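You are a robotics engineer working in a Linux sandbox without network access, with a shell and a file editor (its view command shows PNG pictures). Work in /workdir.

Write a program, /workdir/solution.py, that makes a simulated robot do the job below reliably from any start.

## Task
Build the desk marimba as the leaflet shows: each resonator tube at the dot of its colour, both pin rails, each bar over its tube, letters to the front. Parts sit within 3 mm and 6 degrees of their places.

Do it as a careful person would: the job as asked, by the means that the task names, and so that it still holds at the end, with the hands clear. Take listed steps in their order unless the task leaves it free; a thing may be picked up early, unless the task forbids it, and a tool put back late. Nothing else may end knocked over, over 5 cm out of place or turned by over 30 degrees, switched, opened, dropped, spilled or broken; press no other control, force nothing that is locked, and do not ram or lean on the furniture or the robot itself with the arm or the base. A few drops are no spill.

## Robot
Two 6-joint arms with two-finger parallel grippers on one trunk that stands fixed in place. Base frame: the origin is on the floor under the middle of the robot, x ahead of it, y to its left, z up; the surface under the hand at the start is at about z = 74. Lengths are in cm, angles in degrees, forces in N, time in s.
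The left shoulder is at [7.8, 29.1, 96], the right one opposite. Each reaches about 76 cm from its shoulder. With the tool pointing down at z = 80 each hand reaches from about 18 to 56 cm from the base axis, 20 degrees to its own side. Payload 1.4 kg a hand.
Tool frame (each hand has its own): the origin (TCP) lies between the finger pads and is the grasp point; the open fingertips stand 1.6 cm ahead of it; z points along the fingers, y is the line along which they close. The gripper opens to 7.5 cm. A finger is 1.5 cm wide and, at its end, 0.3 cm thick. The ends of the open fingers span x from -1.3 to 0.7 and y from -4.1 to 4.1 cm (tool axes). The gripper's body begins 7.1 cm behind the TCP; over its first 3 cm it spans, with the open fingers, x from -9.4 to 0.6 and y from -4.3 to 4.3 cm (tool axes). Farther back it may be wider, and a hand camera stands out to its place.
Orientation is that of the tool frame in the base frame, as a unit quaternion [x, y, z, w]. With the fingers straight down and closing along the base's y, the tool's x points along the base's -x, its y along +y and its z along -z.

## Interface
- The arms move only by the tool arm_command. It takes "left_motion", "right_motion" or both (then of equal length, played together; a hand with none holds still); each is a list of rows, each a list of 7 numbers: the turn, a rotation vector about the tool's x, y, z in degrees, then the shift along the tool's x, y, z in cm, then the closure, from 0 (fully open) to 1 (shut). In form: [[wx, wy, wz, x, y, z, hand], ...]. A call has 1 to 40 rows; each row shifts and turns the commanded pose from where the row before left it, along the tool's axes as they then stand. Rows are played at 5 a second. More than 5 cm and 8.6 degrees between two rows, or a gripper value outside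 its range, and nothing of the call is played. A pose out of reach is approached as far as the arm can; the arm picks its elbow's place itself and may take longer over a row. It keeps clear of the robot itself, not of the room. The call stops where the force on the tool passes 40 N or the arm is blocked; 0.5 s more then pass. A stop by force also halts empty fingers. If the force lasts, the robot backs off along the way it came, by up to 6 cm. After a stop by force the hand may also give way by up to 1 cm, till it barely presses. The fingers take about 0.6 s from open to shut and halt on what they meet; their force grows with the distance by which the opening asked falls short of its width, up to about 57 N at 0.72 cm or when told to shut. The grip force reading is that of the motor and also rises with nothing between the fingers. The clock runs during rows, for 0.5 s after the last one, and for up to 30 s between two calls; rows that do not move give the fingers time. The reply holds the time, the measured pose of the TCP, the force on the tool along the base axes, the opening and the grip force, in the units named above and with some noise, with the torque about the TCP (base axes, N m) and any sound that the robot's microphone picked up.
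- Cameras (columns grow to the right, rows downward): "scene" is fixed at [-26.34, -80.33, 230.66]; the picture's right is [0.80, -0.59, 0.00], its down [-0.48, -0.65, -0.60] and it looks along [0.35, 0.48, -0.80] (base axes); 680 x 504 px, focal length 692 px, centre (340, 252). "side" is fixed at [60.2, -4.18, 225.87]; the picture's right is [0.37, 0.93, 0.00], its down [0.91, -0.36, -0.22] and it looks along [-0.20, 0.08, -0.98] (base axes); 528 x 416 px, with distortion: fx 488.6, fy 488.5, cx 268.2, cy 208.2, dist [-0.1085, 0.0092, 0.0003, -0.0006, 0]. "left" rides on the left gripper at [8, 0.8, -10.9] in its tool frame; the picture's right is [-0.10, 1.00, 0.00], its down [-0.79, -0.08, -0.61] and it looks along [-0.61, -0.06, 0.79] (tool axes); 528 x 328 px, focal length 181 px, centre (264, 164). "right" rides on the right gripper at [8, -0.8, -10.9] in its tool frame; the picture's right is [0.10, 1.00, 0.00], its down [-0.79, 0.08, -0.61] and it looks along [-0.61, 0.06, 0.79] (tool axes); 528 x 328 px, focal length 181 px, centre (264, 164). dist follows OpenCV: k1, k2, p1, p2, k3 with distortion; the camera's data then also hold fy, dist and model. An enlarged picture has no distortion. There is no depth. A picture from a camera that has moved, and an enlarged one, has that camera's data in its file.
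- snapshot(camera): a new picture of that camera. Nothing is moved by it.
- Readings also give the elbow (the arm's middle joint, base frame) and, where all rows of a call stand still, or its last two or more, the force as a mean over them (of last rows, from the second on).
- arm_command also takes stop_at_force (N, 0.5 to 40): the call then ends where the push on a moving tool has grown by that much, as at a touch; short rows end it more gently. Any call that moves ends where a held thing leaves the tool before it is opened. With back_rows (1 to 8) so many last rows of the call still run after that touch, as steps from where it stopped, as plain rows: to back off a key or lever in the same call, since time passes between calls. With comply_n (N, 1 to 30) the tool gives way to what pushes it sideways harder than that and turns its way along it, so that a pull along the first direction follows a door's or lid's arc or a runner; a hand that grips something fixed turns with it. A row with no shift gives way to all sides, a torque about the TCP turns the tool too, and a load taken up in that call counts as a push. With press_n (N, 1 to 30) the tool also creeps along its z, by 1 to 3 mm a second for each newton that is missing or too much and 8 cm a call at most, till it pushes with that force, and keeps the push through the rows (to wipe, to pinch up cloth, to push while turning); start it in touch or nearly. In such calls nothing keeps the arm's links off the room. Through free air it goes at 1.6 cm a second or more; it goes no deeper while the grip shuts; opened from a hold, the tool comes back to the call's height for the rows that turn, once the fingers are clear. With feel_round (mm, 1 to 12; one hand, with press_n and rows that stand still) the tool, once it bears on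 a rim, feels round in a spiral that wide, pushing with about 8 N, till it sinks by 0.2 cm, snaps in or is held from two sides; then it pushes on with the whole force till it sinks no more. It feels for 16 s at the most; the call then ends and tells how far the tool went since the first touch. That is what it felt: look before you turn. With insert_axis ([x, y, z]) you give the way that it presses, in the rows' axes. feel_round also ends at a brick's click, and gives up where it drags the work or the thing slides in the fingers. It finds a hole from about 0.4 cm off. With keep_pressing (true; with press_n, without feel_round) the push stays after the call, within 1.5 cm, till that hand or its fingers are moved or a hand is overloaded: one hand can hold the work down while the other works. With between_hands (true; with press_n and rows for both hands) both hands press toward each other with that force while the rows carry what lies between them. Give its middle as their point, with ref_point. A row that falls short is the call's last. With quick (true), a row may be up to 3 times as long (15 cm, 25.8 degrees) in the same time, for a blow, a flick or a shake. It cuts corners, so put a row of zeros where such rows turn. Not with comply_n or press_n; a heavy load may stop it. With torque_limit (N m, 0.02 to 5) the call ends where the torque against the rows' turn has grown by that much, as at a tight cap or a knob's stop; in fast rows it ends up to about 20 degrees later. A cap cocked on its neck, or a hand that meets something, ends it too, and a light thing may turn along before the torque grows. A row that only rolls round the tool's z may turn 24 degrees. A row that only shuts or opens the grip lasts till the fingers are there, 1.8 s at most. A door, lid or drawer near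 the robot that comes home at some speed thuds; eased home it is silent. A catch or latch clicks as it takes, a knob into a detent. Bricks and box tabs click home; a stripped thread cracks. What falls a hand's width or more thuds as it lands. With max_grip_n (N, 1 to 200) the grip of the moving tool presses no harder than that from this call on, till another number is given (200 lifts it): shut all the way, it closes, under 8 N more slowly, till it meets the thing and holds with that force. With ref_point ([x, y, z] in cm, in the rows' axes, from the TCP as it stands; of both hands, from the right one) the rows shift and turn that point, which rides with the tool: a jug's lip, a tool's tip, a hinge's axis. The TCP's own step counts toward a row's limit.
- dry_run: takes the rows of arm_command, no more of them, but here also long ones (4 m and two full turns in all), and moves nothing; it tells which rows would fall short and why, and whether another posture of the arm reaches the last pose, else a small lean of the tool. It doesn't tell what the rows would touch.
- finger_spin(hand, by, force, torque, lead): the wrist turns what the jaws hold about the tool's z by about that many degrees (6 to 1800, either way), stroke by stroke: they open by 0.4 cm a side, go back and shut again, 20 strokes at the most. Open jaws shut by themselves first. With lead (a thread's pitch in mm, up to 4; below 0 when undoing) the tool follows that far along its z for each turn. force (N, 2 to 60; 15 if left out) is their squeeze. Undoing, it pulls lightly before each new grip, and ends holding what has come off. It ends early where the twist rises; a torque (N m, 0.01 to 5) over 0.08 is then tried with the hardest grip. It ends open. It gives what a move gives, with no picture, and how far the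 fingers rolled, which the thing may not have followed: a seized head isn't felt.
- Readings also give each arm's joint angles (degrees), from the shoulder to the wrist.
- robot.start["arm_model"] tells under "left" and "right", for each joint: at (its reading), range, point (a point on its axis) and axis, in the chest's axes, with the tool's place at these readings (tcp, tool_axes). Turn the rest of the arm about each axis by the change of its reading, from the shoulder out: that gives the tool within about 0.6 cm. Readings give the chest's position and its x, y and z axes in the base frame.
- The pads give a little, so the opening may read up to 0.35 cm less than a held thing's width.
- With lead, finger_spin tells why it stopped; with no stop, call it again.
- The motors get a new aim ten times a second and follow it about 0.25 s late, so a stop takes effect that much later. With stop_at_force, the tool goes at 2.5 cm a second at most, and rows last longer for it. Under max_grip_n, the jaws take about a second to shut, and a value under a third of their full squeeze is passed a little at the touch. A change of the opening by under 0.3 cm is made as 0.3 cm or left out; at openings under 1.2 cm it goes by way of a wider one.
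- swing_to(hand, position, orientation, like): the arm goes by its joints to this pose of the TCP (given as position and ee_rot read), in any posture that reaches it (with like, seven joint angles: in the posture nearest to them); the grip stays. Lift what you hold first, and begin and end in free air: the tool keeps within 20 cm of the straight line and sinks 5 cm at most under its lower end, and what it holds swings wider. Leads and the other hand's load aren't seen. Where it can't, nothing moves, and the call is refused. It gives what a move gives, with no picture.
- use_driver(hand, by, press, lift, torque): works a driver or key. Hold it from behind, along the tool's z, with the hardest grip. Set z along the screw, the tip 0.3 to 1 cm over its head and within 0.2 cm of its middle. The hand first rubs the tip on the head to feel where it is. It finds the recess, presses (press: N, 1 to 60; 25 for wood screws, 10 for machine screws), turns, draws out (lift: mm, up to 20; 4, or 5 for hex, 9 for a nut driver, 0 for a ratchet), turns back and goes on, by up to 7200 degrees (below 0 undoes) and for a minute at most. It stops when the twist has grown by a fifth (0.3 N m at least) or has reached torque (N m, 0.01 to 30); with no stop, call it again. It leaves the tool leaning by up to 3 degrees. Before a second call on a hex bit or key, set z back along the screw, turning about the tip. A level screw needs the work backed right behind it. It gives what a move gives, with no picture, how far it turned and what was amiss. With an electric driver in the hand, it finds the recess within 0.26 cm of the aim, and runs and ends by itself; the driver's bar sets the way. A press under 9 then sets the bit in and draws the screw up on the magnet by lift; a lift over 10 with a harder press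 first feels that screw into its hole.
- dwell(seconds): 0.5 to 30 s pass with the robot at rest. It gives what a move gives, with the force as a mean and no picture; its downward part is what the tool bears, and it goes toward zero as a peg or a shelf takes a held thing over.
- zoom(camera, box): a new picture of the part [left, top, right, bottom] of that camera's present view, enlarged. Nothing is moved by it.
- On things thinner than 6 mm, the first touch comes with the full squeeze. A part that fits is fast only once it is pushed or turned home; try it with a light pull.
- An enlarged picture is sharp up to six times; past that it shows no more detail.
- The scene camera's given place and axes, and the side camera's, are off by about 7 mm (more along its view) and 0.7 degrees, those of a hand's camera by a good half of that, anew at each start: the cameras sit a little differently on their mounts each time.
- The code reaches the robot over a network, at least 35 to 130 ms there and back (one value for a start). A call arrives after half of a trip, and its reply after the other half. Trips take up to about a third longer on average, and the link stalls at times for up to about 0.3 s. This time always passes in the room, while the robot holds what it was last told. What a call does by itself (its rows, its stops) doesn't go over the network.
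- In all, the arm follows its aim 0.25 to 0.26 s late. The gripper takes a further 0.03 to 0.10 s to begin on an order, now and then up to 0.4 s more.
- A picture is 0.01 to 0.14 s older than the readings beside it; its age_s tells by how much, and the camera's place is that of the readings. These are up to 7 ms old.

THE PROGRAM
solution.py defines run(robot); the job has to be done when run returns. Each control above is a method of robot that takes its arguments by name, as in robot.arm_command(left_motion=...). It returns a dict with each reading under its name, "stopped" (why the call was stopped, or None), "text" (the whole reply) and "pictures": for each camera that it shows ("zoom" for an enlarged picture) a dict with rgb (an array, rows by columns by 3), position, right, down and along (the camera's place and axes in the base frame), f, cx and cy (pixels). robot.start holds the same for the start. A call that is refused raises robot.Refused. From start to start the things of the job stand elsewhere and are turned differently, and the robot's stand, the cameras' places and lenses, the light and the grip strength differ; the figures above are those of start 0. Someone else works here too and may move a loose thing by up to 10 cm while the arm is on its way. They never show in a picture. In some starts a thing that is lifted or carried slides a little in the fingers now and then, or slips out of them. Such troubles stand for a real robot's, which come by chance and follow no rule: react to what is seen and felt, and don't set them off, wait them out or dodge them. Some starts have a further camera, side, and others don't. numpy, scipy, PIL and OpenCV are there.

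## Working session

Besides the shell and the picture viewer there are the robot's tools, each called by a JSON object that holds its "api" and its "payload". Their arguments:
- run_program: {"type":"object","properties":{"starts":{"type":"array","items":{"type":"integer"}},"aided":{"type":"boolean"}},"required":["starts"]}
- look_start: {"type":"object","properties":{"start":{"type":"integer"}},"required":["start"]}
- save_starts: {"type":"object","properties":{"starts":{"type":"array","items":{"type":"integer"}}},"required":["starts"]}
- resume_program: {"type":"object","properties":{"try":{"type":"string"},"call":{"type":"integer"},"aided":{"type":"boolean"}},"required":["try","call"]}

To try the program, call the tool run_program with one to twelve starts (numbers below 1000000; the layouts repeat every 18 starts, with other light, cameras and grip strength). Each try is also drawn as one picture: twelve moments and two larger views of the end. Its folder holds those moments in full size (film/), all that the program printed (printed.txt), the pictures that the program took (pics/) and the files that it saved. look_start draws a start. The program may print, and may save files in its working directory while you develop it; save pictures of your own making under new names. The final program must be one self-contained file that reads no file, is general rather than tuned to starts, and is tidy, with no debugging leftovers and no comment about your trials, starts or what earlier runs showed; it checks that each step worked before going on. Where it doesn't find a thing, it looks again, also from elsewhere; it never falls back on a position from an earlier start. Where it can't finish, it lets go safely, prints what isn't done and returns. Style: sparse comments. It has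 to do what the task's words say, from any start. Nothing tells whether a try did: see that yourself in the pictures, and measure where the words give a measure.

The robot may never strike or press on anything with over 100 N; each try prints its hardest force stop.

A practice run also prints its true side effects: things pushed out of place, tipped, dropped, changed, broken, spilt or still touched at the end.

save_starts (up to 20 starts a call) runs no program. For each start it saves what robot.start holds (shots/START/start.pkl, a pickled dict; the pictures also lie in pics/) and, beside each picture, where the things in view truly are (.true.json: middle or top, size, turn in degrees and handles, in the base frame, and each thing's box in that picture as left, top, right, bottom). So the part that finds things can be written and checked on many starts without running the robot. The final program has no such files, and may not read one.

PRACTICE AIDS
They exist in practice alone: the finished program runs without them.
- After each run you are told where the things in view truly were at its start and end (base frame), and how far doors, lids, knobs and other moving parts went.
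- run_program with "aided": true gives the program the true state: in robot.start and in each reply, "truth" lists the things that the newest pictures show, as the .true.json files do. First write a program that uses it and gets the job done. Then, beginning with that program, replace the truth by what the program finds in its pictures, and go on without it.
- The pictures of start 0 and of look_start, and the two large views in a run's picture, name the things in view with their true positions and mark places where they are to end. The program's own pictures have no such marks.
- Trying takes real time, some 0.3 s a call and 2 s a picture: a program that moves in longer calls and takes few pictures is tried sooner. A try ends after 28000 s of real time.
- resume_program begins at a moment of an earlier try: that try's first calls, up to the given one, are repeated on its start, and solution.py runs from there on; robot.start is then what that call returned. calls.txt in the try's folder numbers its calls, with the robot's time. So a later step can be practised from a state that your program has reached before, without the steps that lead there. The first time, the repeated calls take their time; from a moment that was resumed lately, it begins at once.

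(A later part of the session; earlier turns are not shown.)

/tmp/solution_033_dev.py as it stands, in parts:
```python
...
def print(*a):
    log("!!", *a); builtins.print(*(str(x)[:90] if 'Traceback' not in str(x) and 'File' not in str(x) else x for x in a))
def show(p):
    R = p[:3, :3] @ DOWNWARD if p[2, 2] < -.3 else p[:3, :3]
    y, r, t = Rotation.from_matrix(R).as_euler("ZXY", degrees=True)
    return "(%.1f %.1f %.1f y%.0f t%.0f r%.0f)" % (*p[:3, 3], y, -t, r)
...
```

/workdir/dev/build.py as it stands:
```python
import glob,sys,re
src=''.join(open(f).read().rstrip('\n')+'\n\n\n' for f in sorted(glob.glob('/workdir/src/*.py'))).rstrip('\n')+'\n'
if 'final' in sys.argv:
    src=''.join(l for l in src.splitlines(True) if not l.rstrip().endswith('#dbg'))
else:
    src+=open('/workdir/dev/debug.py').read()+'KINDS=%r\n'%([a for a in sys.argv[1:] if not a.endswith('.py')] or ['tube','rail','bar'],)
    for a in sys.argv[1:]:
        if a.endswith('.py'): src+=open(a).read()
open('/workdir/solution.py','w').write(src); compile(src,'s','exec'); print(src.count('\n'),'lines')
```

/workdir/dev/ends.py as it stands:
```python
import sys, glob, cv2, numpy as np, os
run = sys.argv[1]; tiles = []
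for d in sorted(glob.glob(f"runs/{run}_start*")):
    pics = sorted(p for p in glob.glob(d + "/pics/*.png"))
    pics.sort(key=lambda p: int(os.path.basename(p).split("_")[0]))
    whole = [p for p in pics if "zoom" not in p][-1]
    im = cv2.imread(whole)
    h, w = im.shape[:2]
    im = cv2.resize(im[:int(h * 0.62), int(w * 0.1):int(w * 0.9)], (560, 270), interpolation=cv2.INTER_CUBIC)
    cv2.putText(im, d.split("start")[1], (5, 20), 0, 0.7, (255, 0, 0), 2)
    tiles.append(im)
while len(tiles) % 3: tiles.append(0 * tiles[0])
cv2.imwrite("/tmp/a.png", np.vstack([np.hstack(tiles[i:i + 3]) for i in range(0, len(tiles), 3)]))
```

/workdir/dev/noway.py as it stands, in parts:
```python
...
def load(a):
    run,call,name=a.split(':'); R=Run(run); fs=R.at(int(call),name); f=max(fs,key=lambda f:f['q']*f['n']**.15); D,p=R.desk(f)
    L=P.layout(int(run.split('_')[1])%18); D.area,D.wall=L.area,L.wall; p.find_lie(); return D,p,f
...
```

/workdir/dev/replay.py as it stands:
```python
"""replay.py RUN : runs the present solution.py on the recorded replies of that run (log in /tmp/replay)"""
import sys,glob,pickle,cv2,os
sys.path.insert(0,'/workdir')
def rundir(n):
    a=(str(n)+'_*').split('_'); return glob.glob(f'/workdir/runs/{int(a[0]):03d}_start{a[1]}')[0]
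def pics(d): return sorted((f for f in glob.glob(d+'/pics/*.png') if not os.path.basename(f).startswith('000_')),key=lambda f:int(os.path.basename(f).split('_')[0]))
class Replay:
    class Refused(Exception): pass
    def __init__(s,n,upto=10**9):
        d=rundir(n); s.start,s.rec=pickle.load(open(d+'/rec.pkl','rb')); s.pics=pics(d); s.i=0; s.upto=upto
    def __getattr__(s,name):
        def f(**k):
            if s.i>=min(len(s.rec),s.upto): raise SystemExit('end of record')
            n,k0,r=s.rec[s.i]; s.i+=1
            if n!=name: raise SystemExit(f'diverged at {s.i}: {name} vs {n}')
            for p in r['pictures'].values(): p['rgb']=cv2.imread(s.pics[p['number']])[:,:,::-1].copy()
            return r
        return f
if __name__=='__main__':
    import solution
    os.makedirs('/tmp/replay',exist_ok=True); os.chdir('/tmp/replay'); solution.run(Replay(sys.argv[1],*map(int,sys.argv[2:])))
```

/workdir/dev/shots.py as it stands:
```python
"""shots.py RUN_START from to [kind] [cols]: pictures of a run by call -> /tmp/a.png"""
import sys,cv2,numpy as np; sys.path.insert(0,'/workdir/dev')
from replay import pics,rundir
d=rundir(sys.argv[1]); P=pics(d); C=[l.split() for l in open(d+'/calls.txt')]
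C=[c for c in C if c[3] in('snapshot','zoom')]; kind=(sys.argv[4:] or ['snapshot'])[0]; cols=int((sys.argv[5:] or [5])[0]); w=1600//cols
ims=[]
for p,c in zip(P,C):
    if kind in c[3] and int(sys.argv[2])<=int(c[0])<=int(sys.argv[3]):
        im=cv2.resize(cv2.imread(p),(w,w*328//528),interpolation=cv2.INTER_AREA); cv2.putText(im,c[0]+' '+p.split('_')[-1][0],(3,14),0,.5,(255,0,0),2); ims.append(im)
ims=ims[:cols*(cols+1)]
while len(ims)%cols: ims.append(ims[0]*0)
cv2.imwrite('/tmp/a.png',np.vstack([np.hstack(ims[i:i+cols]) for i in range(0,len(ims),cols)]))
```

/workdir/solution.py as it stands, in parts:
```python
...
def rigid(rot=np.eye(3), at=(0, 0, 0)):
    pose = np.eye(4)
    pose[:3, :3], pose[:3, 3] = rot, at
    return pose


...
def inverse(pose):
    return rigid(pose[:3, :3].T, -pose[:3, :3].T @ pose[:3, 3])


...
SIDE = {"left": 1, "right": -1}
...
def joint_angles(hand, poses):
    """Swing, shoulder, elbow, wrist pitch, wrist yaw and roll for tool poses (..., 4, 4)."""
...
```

{"api": "run_program", "payload": {"starts": [324,325,326,327,328,329,330,331,332,333,334,335]}}

```text
start 324: the program ran to its end; ended at 906 s after 563 calls; force stops 0; side effects: dm tube7 on the floor; picture: runs/040_start324/film.png
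truly, at the start (base frame, cm): marimba frame middle [44.8, 10.1, 78.9], turned 86.0 degrees; resonator tube middle [17.8, 45.5, 77.7], turned -97.0 degrees; tone bar middle [39.0, -20.8, 74.7], turned -90.0 degrees; resonator tube middle [32.1, -14.3, 77.2], turned -78.0 degrees; tone bar middle [38.1, 40.0, 74.7], turned -89.0 degrees; resonator tube middle [23.5, 33.5, 76.8], turned -90.0 degrees; tone bar middle [42.7, 45.8, 74.7], turned -88.0 degrees; resonator tube middle [30.9, -30.7, 76.6], turned -103.0 degrees; tone bar middle [39.7, -38.0, 74.7], turned -97.0 degrees; resonator tube middle [21.6, 53.2, 76.3], turned -123.0 degrees; tone bar middle [45.3, -14.0, 74.7], turned -84.0 degrees; resonator tube middle [20.8, -16.0, 76.0], turned -78.0 degrees; tone bar middle [43.2, 55.6, 74.7], turned -77.0 degrees; resonator tube middle [25.9, 45.8, 75.7], turned -69.0 degrees; tone bar middle [35.2, 34.6, 74.7], turned -90.0 degrees; resonator tube middle [19.5, -24.7, 75.6], turned -95.0 degrees
truly, at the end (base frame, cm): marimba frame middle [44.8, 10.1, 78.9], turned 86.0 degrees; resonator tube middle [43.9, -4.1, 79.1], turned 102.0 degrees; tone bar middle [39.0, -20.8, 74.7], turned -90.0 degrees; resonator tube middle [44.1, -0.2, 79.6], turned -45.0 degrees; tone bar middle [38.1, 40.0, 74.7], turned -89.0 degrees; resonator tube middle [44.4, 4.0, 80.0], turned 144.0 degrees; tone bar middle [42.7, 45.8, 74.7], turned -88.0 degrees; resonator tube middle [44.7, 8.1, 80.1], turned -90.0 degrees; tone bar middle [39.7, -38.0, 74.7], turned -97.0 degrees; resonator tube middle [44.9, 12.3, 80.5], turned 99.0 degrees; tone bar middle [45.3, -14.0, 74.7], turned -84.0 degrees; resonator tube middle [45.2, 16.4, 80.8], turned -159.0 degrees; tone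 bar middle [43.2, 55.6, 74.7], turned -77.0 degrees; resonator tube middle [44.0, 6.9, 1.7], turned -20.0 degrees; tone bar middle [35.2, 34.6, 74.7], turned -90.0 degrees; resonator tube middle [45.9, 24.5, 81.2], turned 32.0 degrees
purple tube: the purple tube slipped out
Stopped: a step of the leaflet could not be finished
Not in place: purple tube, rear rail, front rail, red bar, orange bar, yellow bar, green bar, teal bar, blue bar, purple bar, pink bar

start 325: the program ran to its end; ended at 1027 s after 716 calls; force stops 0; side effects: none; picture: runs/040_start325/film.png
truly, at the start (base frame, cm): marimba frame middle [47.0, 4.7, 78.9], turned -93.0 degrees; resonator tube middle [34.9, 47.9, 77.7], turned -92.0 degrees; tone bar middle [45.9, -26.4, 74.7], turned -86.0 degrees; resonator tube middle [22.9, -17.6, 77.2], turned -100.0 degrees; tone bar middle [46.2, 33.7, 74.7], turned -89.0 degrees; resonator tube middle [25.4, 28.5, 76.8], turned -107.0 degrees; tone bar middle [47.2, 41.1, 74.7], turned -90.0 degrees; resonator tube middle [23.8, -41.7, 76.6], turned -65.0 degrees; tone bar middle [44.8, -41.0, 74.7], turned -79.0 degrees; resonator tube middle [30.8, 40.6, 76.3], turned -75.0 degrees; tone bar middle [44.2, -18.5, 74.7], turned -95.0 degrees; resonator tube middle [31.2, -21.3, 76.0], turned -74.0 degrees; tone bar middle [48.3, 48.2, 74.7], turned -87.0 degrees; resonator tube middle [32.7, 28.0, 75.7], turned -100.0 degrees; tone bar middle [44.5, 28.5, 74.7], turned -90.0 degrees; resonator tube middle [26.8, -34.7, 75.6], turned -102.0 degrees
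truly, at the end (base frame, cm): marimba frame middle [47.0, 4.7, 78.9], turned -93.0 degrees; resonator tube middle [47.6, 19.1, 79.1], turned -180.0 degrees; tone bar middle [47.6, 19.2, 84.4], turned -93.0 degrees; resonator tube middle [47.4, 15.0, 79.6], turned -92.0 degrees; tone bar middle [47.4, 15.1, 84.4], turned -93.0 degrees; resonator tube middle [47.2, 10.9, 80.0], turned -122.0 degrees; tone bar middle [47.3, 11.0, 84.4], turned -93.0 degrees; resonator tube middle [47.1, 6.7, 80.1], turned 95.0 degrees; tone bar middle [47.0, 6.9, 84.4], turned -93.0 degrees; resonator tube middle [46.8, 2.8, 80.5], turned -152.0 degrees; tone bar middle [46.8, 2.8, 84.4], turned -93.0 degrees; resonator tube middle [46.6, -1.5, 80.8], turned -47.0 degrees; tone bar middle [46.8, -1.3, 84.4], turned -93.0 degrees; resonator tube middle [46.6, -5.5, 81.0], turned -159.0 degrees; tone bar middle [46.5, -5.4, 84.4], turned -93.0 degrees; resonator tube middle [46.2, -9.7, 81.2], turned -2.0 degrees
front rail: the front rail slipped out
The marimba is built.

start 326: the program ran to its end; ended at 1051 s after 689 calls; force stops 0; side effects: none; picture: runs/040_start326/film.png
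truly, at the start (base frame, cm): marimba frame middle [47.3, -4.7, 78.9], turned -90.0 degrees; resonator tube middle [30.7, 31.5, 77.7], turned -95.0 degrees; tone bar middle [56.5, -36.2, 74.7], turned -93.0 degrees; resonator tube middle [28.0, -30.2, 77.2], turned -76.0 degrees; tone bar middle [51.7, 25.0, 74.7], turned -94.0 degrees; resonator tube middle [38.5, 18.0, 76.8], turned -84.0 degrees; tone bar middle [49.3, 31.7, 74.7], turned -90.0 degrees; resonator tube middle [39.3, -55.1, 76.6], turned -58.0 degrees; tone bar middle [59.6, -50.7, 74.7], turned -89.0 degrees; resonator tube middle [30.5, 37.3, 76.3], turned -60.0 degrees; tone bar middle [51.5, -28.1, 74.7], turned -98.0 degrees; resonator tube middle [34.6, -32.8, 76.0], turned -109.0 degrees; tone bar middle [47.1, 39.6, 74.7], turned -109.0 degrees; resonator tube middle [29.6, 21.7, 75.7], turned -94.0 degrees; tone bar middle [54.1, 19.1, 74.7], turned -90.0 degrees; resonator tube middle [34.2, -41.2, 75.6], turned -96.0 degrees
truly, at the end (base frame, cm): marimba frame middle [47.3, -4.7, 78.9], turned -90.0 degrees; resonator tube middle [47.3, 9.5, 79.1], turned -164.0 degrees; tone bar middle [47.1, 9.8, 84.4], turned -90.0 degrees; resonator tube middle [47.3, 5.6, 79.6], turned 50.0 degrees; tone bar middle [47.3, 5.7, 84.4], turned -90.0 degrees; resonator tube middle [47.3, 1.5, 80.0], turned -134.0 degrees; tone bar middle [47.2, 1.6, 84.4], turned -90.0 degrees; resonator tube middle [47.2, -2.6, 80.1], turned 51.0 degrees; tone bar middle [47.2, -2.5, 84.4], turned -90.0 degrees; resonator tube middle [47.3, -6.7, 80.5], turned -165.0 degrees; tone bar middle [47.3, -6.6, 84.4], turned -90.0 degrees; resonator tube middle [47.4, -11.0, 80.8], turned -24.0 degrees; tone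 bar middle [47.3, -10.7, 84.4], turned -90.0 degrees; resonator tube middle [47.4, -15.0, 81.0], turned -76.0 degrees; tone bar middle [47.4, -14.8, 84.4], turned -90.0 degrees; resonator tube middle [47.5, -19.2, 81.2], turned -4.0 degrees
The marimba is built.

start 327: the program ran to its end; ended at 1069 s after 737 calls; force stops 0; side effects: none; picture: runs/040_start327/film.png
truly, at the start (base frame, cm): marimba frame middle [50.0, 16.1, 78.9], turned -88.0 degrees; resonator tube middle [22.8, 53.1, 77.7], turned -99.0 degrees; tone bar middle [43.5, -16.2, 74.7], turned -90.0 degrees; resonator tube middle [27.3, -15.2, 77.2], turned -88.0 degrees; tone bar middle [46.7, 45.2, 74.7], turned -92.0 degrees; resonator tube middle [29.1, 37.0, 76.8], turned -99.0 degrees; tone bar middle [44.4, 51.6, 74.7], turned -87.0 degrees; resonator tube middle [24.0, -32.0, 76.6], turned -92.0 degrees; tone bar middle [43.2, -29.0, 74.7], turned -100.0 degrees; resonator tube middle [38.4, 58.1, 76.3], turned -64.0 degrees; tone bar middle [50.0, -10.1, 74.7], turned -96.0 degrees; resonator tube middle [27.0, -8.4, 76.0], turned -98.0 degrees; tone bar middle [51.3, 58.6, 74.7], turned -98.0 degrees; resonator tube middle [25.1, 45.4, 75.7], turned -80.0 degrees; tone bar middle [44.5, 38.5, 74.7], turned -90.0 degrees; resonator tube middle [27.1, -23.7, 75.6], turned -77.0 degrees
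truly, at the end (base frame, cm): marimba frame middle [50.0, 16.1, 78.9], turned -88.0 degrees; resonator tube middle [49.5, 30.5, 79.1], turned 143.0 degrees; tone bar middle [49.4, 30.6, 84.4], turned -88.0 degrees; resonator tube middle [49.5, 26.4, 79.6], turned -76.0 degrees; tone bar middle [49.6, 26.5, 84.4], turned -88.0 degrees; resonator tube middle [49.7, 22.2, 80.0], turned 179.0 degrees; tone bar middle [49.9, 22.2, 84.4], turned -88.0 degrees; resonator tube middle [49.8, 18.1, 80.1], turned -13.0 degrees; tone bar middle [50.0, 18.3, 84.4], turned -88.0 degrees; resonator tube middle [50.0, 14.2, 80.5], turned -162.0 degrees; tone bar middle [50.2, 14.2, 84.4], turned -88.0 degrees; resonator tube middle [50.2, 10.0, 80.8], turned -89.0 degrees; tone bar middle [50.4, 10.1, 84.4], turned -88.0 degrees; tone bar middle [50.5, 6.0, 84.4], turned -88.0 degrees; resonator tube middle [50.6, 1.8, 81.2], turned -92.0 degrees; tone bar middle [50.7, 1.9, 84.4], turned -87.0 degrees
purple bar: the fingers did not get round the purple bar
The marimba is built.

start 328: the program ran to its end; ended at 1055 s after 759 calls; force stops 0; side effects: none; picture: runs/040_start328/film.png
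truly, at the start (base frame, cm): marimba frame middle [42.2, 9.0, 78.9], turned -82.0 degrees; resonator tube middle [22.9, 45.8, 77.7], turned -59.0 degrees; tone bar middle [43.2, -22.4, 74.7], turned -90.0 degrees; resonator tube middle [29.2, -20.8, 77.2], turned -97.0 degrees; tone bar middle [37.7, 39.2, 74.7], turned -86.0 degrees; resonator tube middle [18.1, 35.3, 76.8], turned -88.0 degrees; tone bar middle [41.2, 46.9, 74.7], turned -92.0 degrees; resonator tube middle [24.4, -35.5, 76.6], turned -111.0 degrees; tone bar middle [41.1, -36.2, 74.7], turned -117.0 degrees; resonator tube middle [22.8, 54.7, 76.3], turned -76.0 degrees; tone bar middle [45.0, -15.1, 74.7], turned -89.0 degrees; resonator tube middle [23.1, -14.8, 76.0], turned -99.0 degrees; tone bar middle [40.1, 55.9, 74.7], turned -97.0 degrees; resonator tube middle [23.9, 39.4, 75.7], turned -91.0 degrees; tone bar middle [35.3, 32.3, 74.7], turned -90.0 degrees; resonator tube middle [21.8, -28.5, 75.6], turned -102.0 degrees
truly, at the end (base frame, cm): marimba frame middle [42.2, 9.0, 78.9], turned -82.0 degrees; resonator tube middle [40.3, 23.2, 79.1], turned -147.0 degrees; tone bar middle [40.3, 23.4, 84.4], turned -82.0 degrees; resonator tube middle [40.9, 19.2, 79.6], turned -81.0 degrees; tone bar middle [41.0, 19.4, 84.4], turned -82.0 degrees; resonator tube middle [41.5, 15.1, 80.0], turned 159.0 degrees; tone bar middle [41.5, 15.3, 84.4], turned -82.0 degrees; resonator tube middle [42.1, 11.1, 80.1], turned 53.0 degrees; tone bar middle [42.0, 11.2, 84.4], turned -82.0 degrees; resonator tube middle [42.4, 7.0, 80.5], turned -157.0 degrees; tone bar middle [42.5, 7.2, 84.4], turned -82.0 degrees; resonator tube middle [43.0, 2.9, 80.8], turned -68.0 degrees; tone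 bar middle [42.9, 3.1, 84.4], turned -82.0 degrees; resonator tube middle [43.5, -1.2, 81.0], turned 132.0 degrees; tone bar middle [43.5, -1.0, 84.4], turned -82.0 degrees; resonator tube middle [44.2, -5.2, 81.2], turned -21.0 degrees
The marimba is built.

start 329: the program ran to its end; ended at 989 s after 661 calls; force stops 0; side effects: none; picture: runs/040_start329/film.png
truly, at the start (base frame, cm): marimba frame middle [48.3, 10.9, 78.9], turned -96.0 degrees; resonator tube middle [31.4, 45.6, 77.7], turned -111.0 degrees; tone bar middle [48.6, -22.0, 74.7], turned -88.0 degrees; resonator tube middle [32.6, -20.2, 77.2], turned -103.0 degrees; tone bar middle [47.4, 40.2, 74.7], turned -88.0 degrees; resonator tube middle [29.8, 32.9, 76.8], turned -65.0 degrees; tone bar middle [47.5, 46.8, 74.7], turned -86.0 degrees; resonator tube middle [44.1, -38.4, 76.6], turned -113.0 degrees; tone bar middle [61.0, -37.0, 74.7], turned -92.0 degrees; resonator tube middle [34.0, 54.8, 76.3], turned -109.0 degrees; tone bar middle [47.5, -14.6, 74.7], turned 86.0 degrees; resonator tube middle [33.5, -14.5, 76.0], turned -90.0 degrees; tone bar middle [55.6, 56.8, 74.7], turned -97.0 degrees; resonator tube middle [31.0, 39.3, 75.7], turned -83.0 degrees; tone bar middle [49.9, 34.1, 74.7], turned -94.0 degrees; resonator tube middle [30.5, -29.5, 75.6], turned -95.0 degrees
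truly, at the end (base frame, cm): marimba frame middle [48.3, 10.9, 78.9], turned -96.0 degrees; resonator tube middle [49.9, 25.2, 79.1], turned 158.0 degrees; tone bar middle [49.8, 25.3, 84.4], turned -96.0 degrees; resonator tube middle [49.3, 21.2, 79.6], turned -58.0 degrees; tone bar middle [49.4, 21.2, 84.4], turned -96.0 degrees; resonator tube middle [49.1, 17.1, 80.0], turned -138.0 degrees; tone bar middle [49.0, 17.1, 84.4], turned -96.0 degrees; resonator tube middle [48.6, 12.9, 80.1], turned -44.0 degrees; tone bar middle [48.5, 13.1, 84.4], turned -96.0 degrees; resonator tube middle [48.0, 8.9, 80.5], turned 158.0 degrees; tone bar middle [48.2, 9.0, 84.4], turned -96.0 degrees; resonator tube middle [47.6, 4.8, 80.8], turned -91.0 degrees; tone bar middle [47.7, 4.9, 84.4], turned -96.0 degrees; resonator tube middle [47.3, 0.7, 81.0], turned 165.0 degrees; tone bar middle [47.3, 0.8, 84.4], turned -96.0 degrees; resonator tube middle [46.7, -3.4, 81.2], turned -24.0 degrees
The marimba is built.

start 330: the program ran to its end; ended at 1254 s after 801 calls; force stops 0; side effects: none; picture: runs/040_start330/film.png
truly, at the start (base frame, cm): marimba frame middle [44.9, 4.6, 78.9], turned -112.0 degrees; resonator tube middle [23.4, 42.2, 77.7], turned -99.0 degrees; tone bar middle [42.4, -26.5, 74.7], turned -88.0 degrees; resonator tube middle [19.4, -24.8, 77.2], turned -99.0 degrees; tone bar middle [41.0, 34.1, 74.7], turned -89.0 degrees; resonator tube middle [22.7, 29.3, 76.8], turned -73.0 degrees; tone bar middle [40.7, 41.4, 74.7], turned -97.0 degrees; resonator tube middle [24.6, -39.0, 76.6], turned -92.0 degrees; tone bar middle [46.0, -39.5, 74.7], turned -104.0 degrees; resonator tube middle [24.0, 50.9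, 76.3], turned -54.0 degrees; tone bar middle [37.9, -20.5, 74.7], turned -86.0 degrees; resonator tube middle [19.6, -19.1, 76.0], turned -104.0 degrees; tone bar middle [43.8, 52.0, 74.7], turned -96.0 degrees; resonator tube middle [17.8, 35.5, 75.7], turned -99.0 degrees; tone bar middle [40.8, 28.1, 74.7], turned -91.0 degrees; resonator tube middle [22.2, -33.0, 75.6], turned -86.0 degrees
truly, at the end (base frame, cm): marimba frame middle [45.0, 4.7, 78.9], turned -112.0 degrees; resonator tube middle [50.3, 18.0, 79.1], turned 105.0 degrees; tone bar middle [50.3, 18.1, 84.4], turned -112.0 degrees; resonator tube middle [48.7, 14.2, 79.6], turned -156.0 degrees; tone bar middle [48.8, 14.3, 84.4], turned -112.0 degrees; resonator tube middle [47.3, 10.4, 80.0], turned 139.0 degrees; tone bar middle [47.3, 10.5, 84.4], turned -112.0 degrees; resonator tube middle [45.8, 6.4, 80.1], turned -97.0 degrees; tone bar middle [45.7, 6.7, 84.4], turned -112.0 degrees; resonator tube middle [44.1, 2.9, 80.5], turned -130.0 degrees; tone bar middle [44.2, 2.9, 84.4], turned -112.0 degrees; resonator tube middle [42.6, -1.0, 80.8], turned -166.0 degrees; tone bar middle [42.8, -0.9, 84.4], turned -112.0 degrees; resonator tube middle [41.2, -4.9, 81.0], turned -33.0 degrees; tone bar middle [41.1, -4.7, 84.4], turned -112.0 degrees; resonator tube middle [39.5, -8.7, 81.2], turned 26.0 degrees
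red tube: the frame is not where it was
red tube: the red tube does not go in
The marimba is built.

start 331: the program ran to its end; ended at 901 s after 633 calls; force stops 0; side effects: none; picture: runs/040_start331/film.png
truly, at the start (base frame, cm): marimba frame middle [37.7, 1.0, 78.9], turned -90.0 degrees; resonator tube middle [23.0, 37.0, 77.7], turned -105.0 degrees; tone bar middle [47.7, -30.3, 74.7], turned -95.0 degrees; resonator tube middle [29.6, -30.0, 77.2], turned -83.0 degrees; tone bar middle [45.9, 28.9, 74.7], turned -91.0 degrees; resonator tube middle [22.2, 23.5, 76.8], turned -102.0 degrees; tone bar middle [38.8, 35.4, 74.7], turned -88.0 degrees; resonator tube middle [22.3, -44.4, 76.6], turned -77.0 degrees; tone bar middle [36.6, -44.2, 74.7], turned -99.0 degrees; resonator tube middle [19.3, 45.9, 76.3], turned -60.0 degrees; tone bar middle [36.7, -22.9, 74.7], turned -89.0 degrees; resonator tube middle [18.5, -24.2, 76.0], turned -95.0 degrees; tone bar middle [41.1, 46.4, 74.7], turned -122.0 degrees; resonator tube middle [24.6, 30.2, 75.7], turned -125.0 degrees; tone bar middle [38.6, 23.3, 74.7], turned -91.0 degrees; resonator tube middle [21.1, -38.1, 75.6], turned -65.0 degrees
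truly, at the end (base frame, cm): marimba frame middle [37.6, 1.0, 78.9], turned -90.0 degrees; resonator tube middle [37.6, 15.3, 79.1], turned -148.0 degrees; tone bar middle [37.5, 15.4, 84.4], turned -90.0 degrees; resonator tube middle [37.5, 11.1, 79.6], turned -53.0 degrees; tone bar middle [37.5, 11.3, 84.4], turned -90.0 degrees; resonator tube middle [37.5, 7.2, 80.0], turned 159.0 degrees; tone bar middle [37.7, 7.3, 84.4], turned -90.0 degrees; resonator tube middle [37.6, 3.0, 80.1], turned 63.0 degrees; tone bar middle [37.6, 3.2, 84.4], turned -90.0 degrees; resonator tube middle [37.5, -1.0, 80.5], turned 165.0 degrees; tone bar middle [37.6, -0.9, 84.4], turned -90.0 degrees; resonator tube middle [37.7, -5.1, 80.8], turned -140.0 degrees; tone bar middle [37.7, -5.0, 84.4], turned -90.0 degrees; resonator tube middle [37.6, -9.2, 81.0], turned -104.0 degrees; tone bar middle [37.7, -9.1, 84.4], turned -90.0 degrees; resonator tube middle [37.7, -13.5, 81.2], turned -15.0 degrees
yellow bar: the yellow bar slipped out
The marimba is built.

start 332: the program ran to its end; ended at 1215 s after 768 calls; force stops 0; side effects: none; picture: runs/040_start332/film.png
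truly, at the start (base frame, cm): marimba frame middle [47.2, 15.8, 78.9], turned -98.0 degrees; resonator tube middle [34.9, 58.1, 77.7], turned -112.0 degrees; tone bar middle [45.6, -16.3, 74.7], turned -92.0 degrees; resonator tube middle [26.8, -15.7, 77.2], turned -102.0 degrees; tone bar middle [54.4, 43.7, 74.7], turned -89.0 degrees; resonator tube middle [25.2, 38.0, 76.8], turned -63.0 degrees; tone bar middle [46.4, 51.9, 74.7], turned -87.0 degrees; resonator tube middle [31.4, -32.7, 76.6], turned -68.0 degrees; tone bar middle [48.3, -28.0, 74.7], turned -87.0 degrees; resonator tube middle [27.8, 56.5, 76.3], turned -81.0 degrees; tone bar middle [47.8, -8.3, 74.7], turned -100.0 degrees; resonator tube middle [22.6, -7.4, 76.0], turned -91.0 degrees; tone bar middle [47.7, 59.5, 74.7], turned -103.0 degrees; resonator tube middle [32.4, 47.6, 75.7], turned -56.0 degrees; tone bar middle [44.5, 38.5, 74.7], turned -90.0 degrees; resonator tube middle [24.1, -24.6, 75.6], turned -74.0 degrees
truly, at the end (base frame, cm): marimba frame middle [47.2, 15.8, 78.9], turned -98.0 degrees; resonator tube middle [49.1, 29.9, 79.1], turned -86.0 degrees; tone bar middle [49.2, 30.2, 84.4], turned -98.0 degrees; resonator tube middle [48.6, 25.9, 79.6], turned 13.0 degrees; tone bar middle [48.7, 26.1, 84.4], turned -98.0 degrees; resonator tube middle [48.0, 22.0, 80.0], turned -126.0 degrees; tone bar middle [48.1, 22.1, 84.4], turned -98.0 degrees; resonator tube middle [47.4, 17.8, 80.1], turned -46.0 degrees; tone bar middle [47.5, 18.0, 84.4], turned -98.0 degrees; resonator tube middle [46.8, 13.9, 80.5], turned 157.0 degrees; tone bar middle [46.9, 14.0, 84.4], turned -98.0 degrees; resonator tube middle [46.3, 9.8, 80.8], turned -156.0 degrees; tone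 bar middle [46.3, 9.9, 84.4], turned -98.0 degrees; resonator tube middle [45.8, 5.7, 81.0], turned -152.0 degrees; tone bar middle [45.8, 5.8, 84.4], turned -98.0 degrees; resonator tube middle [45.3, 1.7, 81.2], turned -118.0 degrees
red bar: the red bar is not where it was
red bar: the red bar slipped out
teal bar: the teal bar slipped out
teal bar: the teal bar slipped out
The marimba is built.

start 333: the program ran to its end; ended at 1001 s after 703 calls; force stops 0; side effects: none; picture: runs/040_start333/film.png
truly, at the start (base frame, cm): marimba frame middle [47.8, -1.9, 78.9], turned -91.0 degrees; resonator tube middle [23.8, 36.2, 77.7], turned -101.0 degrees; tone bar middle [45.5, -30.1, 74.7], turned -91.0 degrees; resonator tube middle [23.1, -33.2, 77.2], turned -82.0 degrees; tone bar middle [52.2, 29.7, 74.7], turned -83.0 degrees; resonator tube middle [30.3, 23.7, 76.8], turned -91.0 degrees; tone bar middle [44.2, 36.5, 74.7], turned -89.0 degrees; resonator tube middle [38.9, -45.2, 76.6], turned -97.0 degrees; tone bar middle [55.1, -47.3, 74.7], turned -113.0 degrees; resonator tube middle [30.1, 35.6, 76.3], turned -113.0 degrees; tone bar middle [45.6, -24.4, 74.7], turned -87.0 degrees; resonator tube middle [32.0, -22.2, 76.0], turned -86.0 degrees; tone bar middle [44.8, 45.6, 74.7], turned -76.0 degrees; resonator tube middle [23.0, 25.4, 75.7], turned -96.0 degrees; tone bar middle [47.3, 22.0, 74.7], turned -84.0 degrees; resonator tube middle [24.8, -39.6, 75.6], turned -113.0 degrees
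truly, at the end (base frame, cm): marimba frame middle [47.7, -1.9, 78.9], turned -91.0 degrees; resonator tube middle [48.1, 12.6, 79.1], turned -145.0 degrees; tone bar middle [48.2, 12.6, 84.4], turned -91.0 degrees; resonator tube middle [48.0, 8.4, 79.6], turned 63.0 degrees; tone bar middle [48.0, 8.5, 84.4], turned -91.0 degrees; resonator tube middle [47.9, 4.4, 80.0], turned -104.0 degrees; tone bar middle [47.9, 4.4, 84.4], turned -91.0 degrees; resonator tube middle [47.9, 0.1, 80.1], turned 11.0 degrees; tone bar middle [47.8, 0.3, 84.4], turned -91.0 degrees; resonator tube middle [47.7, -3.9, 80.5], turned 134.0 degrees; tone bar middle [47.7, -3.8, 84.4], turned -91.0 degrees; resonator tube middle [47.7, -8.0, 80.8], turned -32.0 degrees; tone bar middle [47.6, -7.9, 84.4], turned -92.0 degrees; resonator tube middle [47.5, -12.1, 81.0], turned -56.0 degrees; tone bar middle [47.5, -12.0, 84.4], turned -92.0 degrees; resonator tube middle [47.5, -16.3, 81.2], turned 36.0 degrees
orange bar: the orange bar slipped out
The marimba is built.

start 334: the program ran to its end; ended at 1090 s after 722 calls; force stops 0; side effects: none; picture: runs/040_start334/film.png
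truly, at the start (base frame, cm): marimba frame middle [48.6, -0.5, 78.9], turned -84.0 degrees; resonator tube middle [34.5, 33.7, 77.7], turned -95.0 degrees; tone bar middle [42.7, -31.3, 74.7], turned -94.0 degrees; resonator tube middle [22.8, -24.1, 77.2], turned -84.0 degrees; tone bar middle [48.6, 30.0, 74.7], turned -91.0 degrees; resonator tube middle [34.0, 25.5, 76.8], turned -94.0 degrees; tone bar middle [49.2, 36.3, 74.7], turned -89.0 degrees; resonator tube middle [27.9, -48.1, 76.6], turned -124.0 degrees; tone bar middle [48.1, -44.1, 74.7], turned -79.0 degrees; resonator tube middle [24.8, 42.1, 76.3], turned -126.0 degrees; tone bar middle [42.6, -23.3, 74.7], turned -89.0 degrees; resonator tube middle [28.6, -24.7, 76.0], turned -102.0 degrees; tone bar middle [49.8, 46.4, 74.7], turned -80.0 degrees; resonator tube middle [28.0, 24.6, 75.7], turned -96.0 degrees; tone bar middle [50.4, 22.6, 74.7], turned -89.0 degrees; resonator tube middle [25.5, -38.1, 75.6], turned -53.0 degrees
truly, at the end (base frame, cm): marimba frame middle [48.6, -0.5, 78.9], turned -84.0 degrees; resonator tube middle [47.0, 13.8, 79.1], turned -163.0 degrees; tone bar middle [47.1, 13.9, 84.4], turned -84.0 degrees; resonator tube middle [47.6, 9.8, 79.6], turned -122.0 degrees; tone bar middle [47.6, 9.9, 84.4], turned -84.0 degrees; resonator tube middle [47.8, 5.8, 80.0], turned -159.0 degrees; tone bar middle [47.9, 5.8, 84.4], turned -84.0 degrees; resonator tube middle [48.4, 1.5, 80.1], turned 5.0 degrees; tone bar middle [48.4, 1.7, 84.4], turned -84.0 degrees; resonator tube middle [48.9, -2.5, 80.5], turned 102.0 degrees; tone bar middle [48.8, -2.4, 84.4], turned -84.0 degrees; resonator tube middle [49.2, -6.7, 80.8], turned -100.0 degrees; tone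 bar middle [49.3, -6.4, 84.4], turned -84.0 degrees; resonator tube middle [49.8, -10.7, 81.0], turned -69.0 degrees; tone bar middle [49.7, -10.5, 84.4], turned -84.0 degrees; resonator tube middle [50.2, -14.8, 81.2], turned 102.0 degrees
yellow tube: the yellow tube slipped out
The marimba is built.

start 335: the program ran to its end; ended at 1112 s after 721 calls; force stops 1, the hardest at 40 N; side effects: none; picture: runs/040_start335/film.png
truly, at the start (base frame, cm): marimba frame middle [44.4, 0.7, 78.9], turned -102.0 degrees; resonator tube middle [19.6, 36.2, 77.7], turned -80.0 degrees; tone bar middle [41.1, -30.2, 74.7], turned -94.0 degrees; resonator tube middle [25.5, -31.4, 77.2], turned -77.0 degrees; tone bar middle [40.1, 30.5, 74.7], turned -88.0 degrees; resonator tube middle [27.6, 24.2, 76.8], turned -97.0 degrees; tone bar middle [37.5, 36.9, 74.7], turned -94.0 degrees; resonator tube middle [34.1, -47.4, 76.6], turned -86.0 degrees; tone bar middle [50.3, -45.4, 74.7], turned -84.0 degrees; resonator tube middle [26.5, 45.7, 76.3], turned -83.0 degrees; tone bar middle [42.5, -23.2, 74.7], turned -92.0 degrees; resonator tube middle [26.1, -23.5, 76.0], turned -101.0 degrees; tone bar middle [41.6, 47.6, 74.7], turned -105.0 degrees; resonator tube middle [19.6, 25.8, 75.7], turned -83.0 degrees; tone bar middle [40.0, 24.9, 74.7], turned -90.0 degrees; resonator tube middle [27.0, -39.9, 75.6], turned -74.0 degrees
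truly, at the end (base frame, cm): marimba frame middle [44.4, 0.7, 78.9], turned -102.0 degrees; tone bar middle [47.5, 14.9, 84.4], turned -102.0 degrees; resonator tube middle [46.7, 10.8, 79.6], turned 59.0 degrees; tone bar middle [46.7, 10.9, 84.4], turned -102.0 degrees; resonator tube middle [45.7, 6.8, 80.0], turned -171.0 degrees; tone bar middle [45.9, 6.9, 84.4], turned -102.0 degrees; resonator tube middle [44.8, 2.7, 80.1], turned 3.0 degrees; tone bar middle [44.8, 2.9, 84.4], turned -102.0 degrees; tone bar middle [44.0, -1.1, 84.4], turned -102.0 degrees; tone bar middle [43.2, -5.1, 84.4], turned -102.0 degrees; resonator tube middle [42.2, -9.4, 81.0], turned 173.0 degrees; tone bar middle [42.3, -9.1, 84.4], turned -102.0 degrees; resonator tube middle [41.3, -13.4, 81.2], turned 42.0 degrees; tone bar middle [41.4, -13.2, 84.4], turned -102.0 degrees; pin rail middle [39.6, 1.8, 84.2], turned -99.0 degrees; pin rail middle [49.3, -0.3, 84.2], turned -105.0 degrees
red tube: the red tube slipped out
purple tube: the place of the purple tube is out of reach
green bar: the green bar slipped out
purple bar: the left arm was stopped: stopped in row 1 (left hand): the force on the tool passed its limit at 40 N (the readings are from after the stop); the commanded pose is now the measured one
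The marimba is built.
```

```bash
cd /workdir && python3 dev/build.py >/dev/null && cp solution.py /tmp/devsol.py && python3 dev/build.py final && cat > dev/poses.py <<'E'
import sys,json,numpy as np; sys.path[:0]=['/tmp','/workdir/dev']
from replay import pics,rundir
import devsol as S
d=rundir(sys.argv[1]); P=iter(pics(d)); C=[l.split() for l in open(d+'/calls.txt')]
def cam(p):
    j=json.load(open(p[:-4]+'.json')); return S.rigid(S.Rotation.from_matrix(np.transpose([j[k] for k in('right','down','along')])).as_matrix(),j['position'])
M={h:S.rigid(S.Rotation.from_matrix(np.transpose([[-.1*s,1,0],[-.79,-.08*s,-.61],[-.61,-.06*s,.79]])).as_matrix(),(8,.8*s,-10.9)) for h,s in S.SIDE.items()}
t=0
for c in C:
    on=int(sys.argv[2])<=int(c[0])<=int(sys.argv[3])
    if c[3] in('snapshot','zoom'):
        p=next(P); k=p.split('_')[-1][:-4]
        if k!='zoom': h=k
        if on: T=cam(p)@S.inverse(M[h]); print(c[0],c[3][0],h,S.show(T),S.joint_angles(h,T).round())
    elif on: print('%s:%.1fs'%(c[0],float(c[1])-t),end=' ')
    t=float(c[1])
E
python3 dev/shots.py 40_324 235 330 snapshot 6; cp /tmp/a.png /tmp/b.png; python3 dev/shots.py 40_335 630 695 o 6
```

```text
1685 lines
```

View /tmp/b.png

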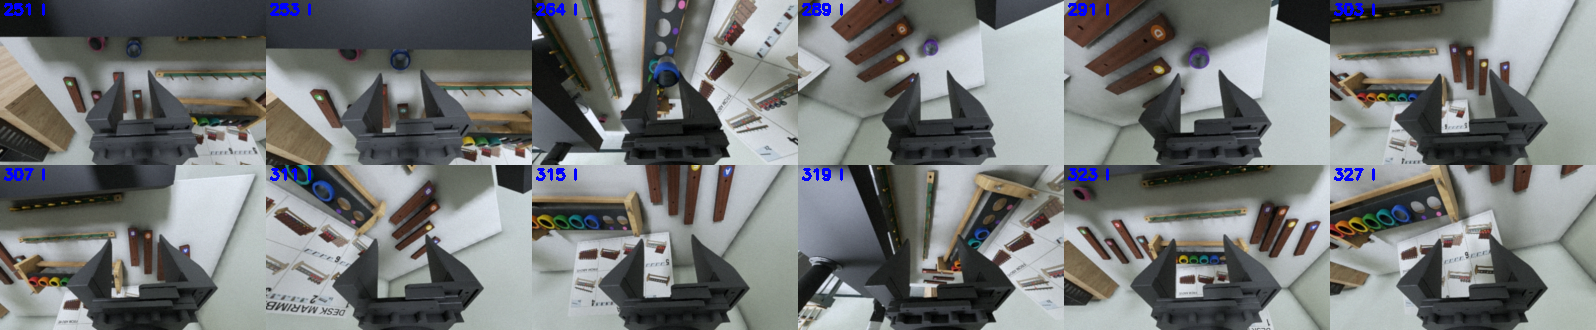

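View /tmp/a.png

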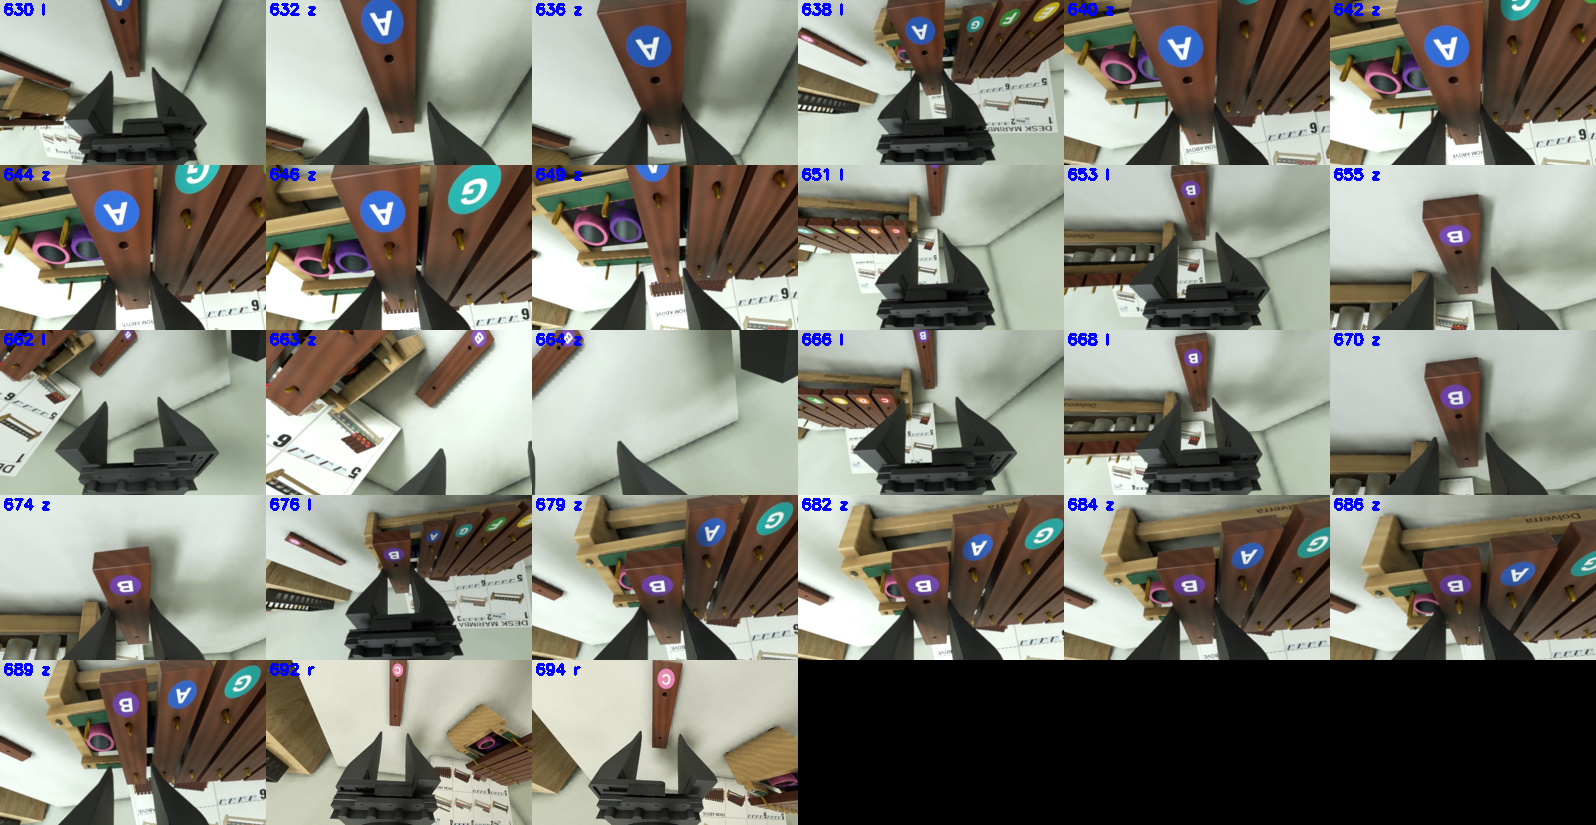

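```bash
cd /workdir && python3 dev/poses.py 40_324 289 307; echo; python3 dev/poses.py 40_335 651 675; echo; python3 dev/poses.py 37_301 556 582; echo; cat dev/drops.py; cat dev/touch.py
```

```text
289 s left (25.3 45.2 88.5 y68 t9 r2) [ 39.  -0. 126.  47.   6. -28.]
290:2.5s 291 s left (26.0 46.3 81.4 y69 t11 r1) [ 40.  10. 134.  27.   6. -28.]
292:1.7s 293 z left (25.8 46.1 79.1 y68 t11 r2) [ 39.  13. 137.  21.   7. -28.]
294:1.6s 295:2.6s 296:1.2s 297 z left (25.9 46.2 80.0 y69 t12 r2) [ 39.  12. 136.  23.   7. -29.]
298:3.5s 299:1.4s 300:1.3s 301:2.1s 302:1.6s 303 s left (26.1 38.0 97.5 y0 t-0 r1) [ 18.  -3. 109.  75.   1.  17.]
304 z left (26.1 38.0 97.5 y0 t-0 r1) [ 18.  -3. 109.  75.   1.  17.]
305 z left (26.1 38.0 97.5 y0 t-0 r1) [ 18.  -3. 109.  75.   1.  17.]
306:5.9s 307 s left (24.3 35.8 94.9 y-1 t-12 r-0) [ 12.   3. 112.  77.   3.  13.]

651 s left (35.3 24.0 89.0 y-4 t31 r3) [-15.  -7. 135.  23.   8.  -8.]
652:4.2s 653 s left (37.8 25.3 79.5 y-5 t30 r3) [-11.  12. 141.  -3.   5.  -3.]
654:2.3s 655 z left (37.5 25.2 76.7 y-6 t31 r3) [-11.  18. 144. -13.   6.  -3.]
656:1.5s 657:0.8s 658:1.4s 659:2.0s 660:2.9s 661:1.4s 662 s left (36.0 30.0 95.8 y50 t6 r3) [  2.  11.  97.  70.   7. -47.]
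663 z left (36.0 30.0 95.8 y50 t6 r3) [  2.  11.  97.  70.   7. -47.]
664 z left (36.0 30.0 95.8 y50 t6 r3) [  2.  11.  97.  70.   7. -47.]
665:8.2s 666 s left (36.0 25.8 89.0 y-5 t22 r3) [-10.   0. 126.  32.   5.  -4.]
667:3.1s 668 s left (37.7 25.0 79.3 y-6 t24 r3) [-11.  16. 134.   6.   5.  -4.]
669:2.3s 670 z left (37.6 25.3 76.8 y-6 t24 r3) [-10.  20. 137.  -1.   5.  -3.]
671:1.4s 672:2.2s 673:1.4s 674 z left (37.5 25.3 77.8 y-6 t24 r3) [-11.  18. 136.   2.   5.  -3.]
675:4.1s 
556 s right (23.2 -0.5 90.1 y89 t-18 r-0) [ 66.  42.  71.  84.  -8. -22.]
557:7.3s 558 s right (18.2 -15.0 90.3 y-89 t-19 r3) [ 24. -35. 152.  52.  17. 115.]
559:3.5s 560 s right (25.7 -11.7 79.6 y-91 t-20 r0) [ 24.   9. 151.  11.  18. 116.]
561:1.5s 562 z right (26.1 -11.1 77.2 y-91 t-20 r1) [ 25.  17. 151.   3.  18. 117.]
563:1.4s 564:1.0s 565:2.6s 566:3.1s 567:1.4s 568:3.8s 569:1.3s 570 s right (25.6 -11.4 97.4 y0 t0 r1) [ 37.   6. 100.  73.   1.  37.]
571 z right (25.6 -11.4 97.4 y0 t0 r1) [ 37.   6. 100.  73.   1.  37.]
572 z right (25.6 -11.4 97.4 y0 t0 r1) [ 37.   6. 100.  73.   1.  37.]
573:10.4s 574 s right (23.3 -0.6 90.2 y90 t-19 r-1) [ 66.  43.  70.  85.  -8. -22.]
575:2.9s 576 s right (25.8 5.6 79.9 y90 t-19 r-0) [ 67.  69.  45.  84.  -8. -23.]
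577:1.7s 578 z right (25.8 5.7 77.9 y90 t-20 r-0) [ 67.  72.  43.  83.  -8. -23.]
579:1.4s 580:2.6s 581:1.1s 582 z right (26.0 6.2 78.1 y90 t-19 r-1) [ 67.  72.  43.  82.  -8. -22.]

import sys,pickle,re,glob,numpy as np
COL=("red","orange","yellow","green","teal","blue","purple","pink"); H=(7.35,6.5,5.7,5.3,4.6,4.0,3.5,3.3)
def same(name,t):
    a,b=name.split()
    if b=='rail': return 'rail' in t['name']
    k=COL.index(a); s=sorted(t['size'])
    if b=='tube': return 'tube' in t['name'] and abs(sum(s)-7.2-H[k])<.08
    return 'bar' in t['name'] and abs(s[2]-20.5+.7*k)<.2
if __name__=='__main__':
  for d in sorted(glob.glob(f'/workdir/runs/{int(sys.argv[1]):03d}_start*')):
    st,rec=pickle.load(open(d+'/rec.pkl','rb')); L=open(d+'/log.txt').read().splitlines()
    for j,l in enumerate(L):
        m=re.search(r'the (\w+ \w+) slipped out',l)
        if not m: continue
        c=int(l.split()[0]); name=m[1]; out=[]
        for i in range(c,min(c+14,len(rec))):
            out=[(t['centre'],t['yaw'],t['tilt']) for t in rec[i][2].get('truth') or [] if same(name,t)]
            if out and i>c+1: break
        after=[]
        for l2 in L[j+1:]:
            if re.search(' plan |!!|=====',l2): after.append(re.sub(r'^ *(\d+) +\d+s',r'\1',l2).replace(name,'').replace('  ',' ').split('(')[0][:45])
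            if '=====' in l2 or len(after)>int(sys.argv[2]): break
        print(d.split('/')[-1][-2:],c,name,'DROP' if any('DROP' in x for x in L[j-4:j]) else 'real',out,'|'.join(after))
"""touch.py RUN:call:hand ... : where along the hand a contact lies"""
import sys,pickle; sys.path[:0]=['/workdir','/workdir/dev']
from solution import *; from replay import rundir
import builtins; print=builtins.print
for a in sys.argv[1:]:
    n,c,h=a.split(':'); r=pickle.load(open(rundir(n)+'/rec.pkl','rb'))[1][int(c)-1][2]
    T=rigid(Rotation.from_quat(r[h+'_ee_rot']).as_matrix(),r[h+'_position']); F=np.array(r[h+'_ft_force']); M=np.array(r[h+'_wrist_torque'])*100
    print(a,show(T),'gap',r[h+'_finger_gap'],'F',F,'lever',np.cross(F,M)/(F@F))
```

```bash
cd /workdir && cmp solution.py /tmp/solution_final_c.py && echo same && wc -l solution.py && python3 dev/ends.py 040 && ls
```

```text
same
1685 solution.py
dev
pics
runs
shots
solution.py
src
start0
```

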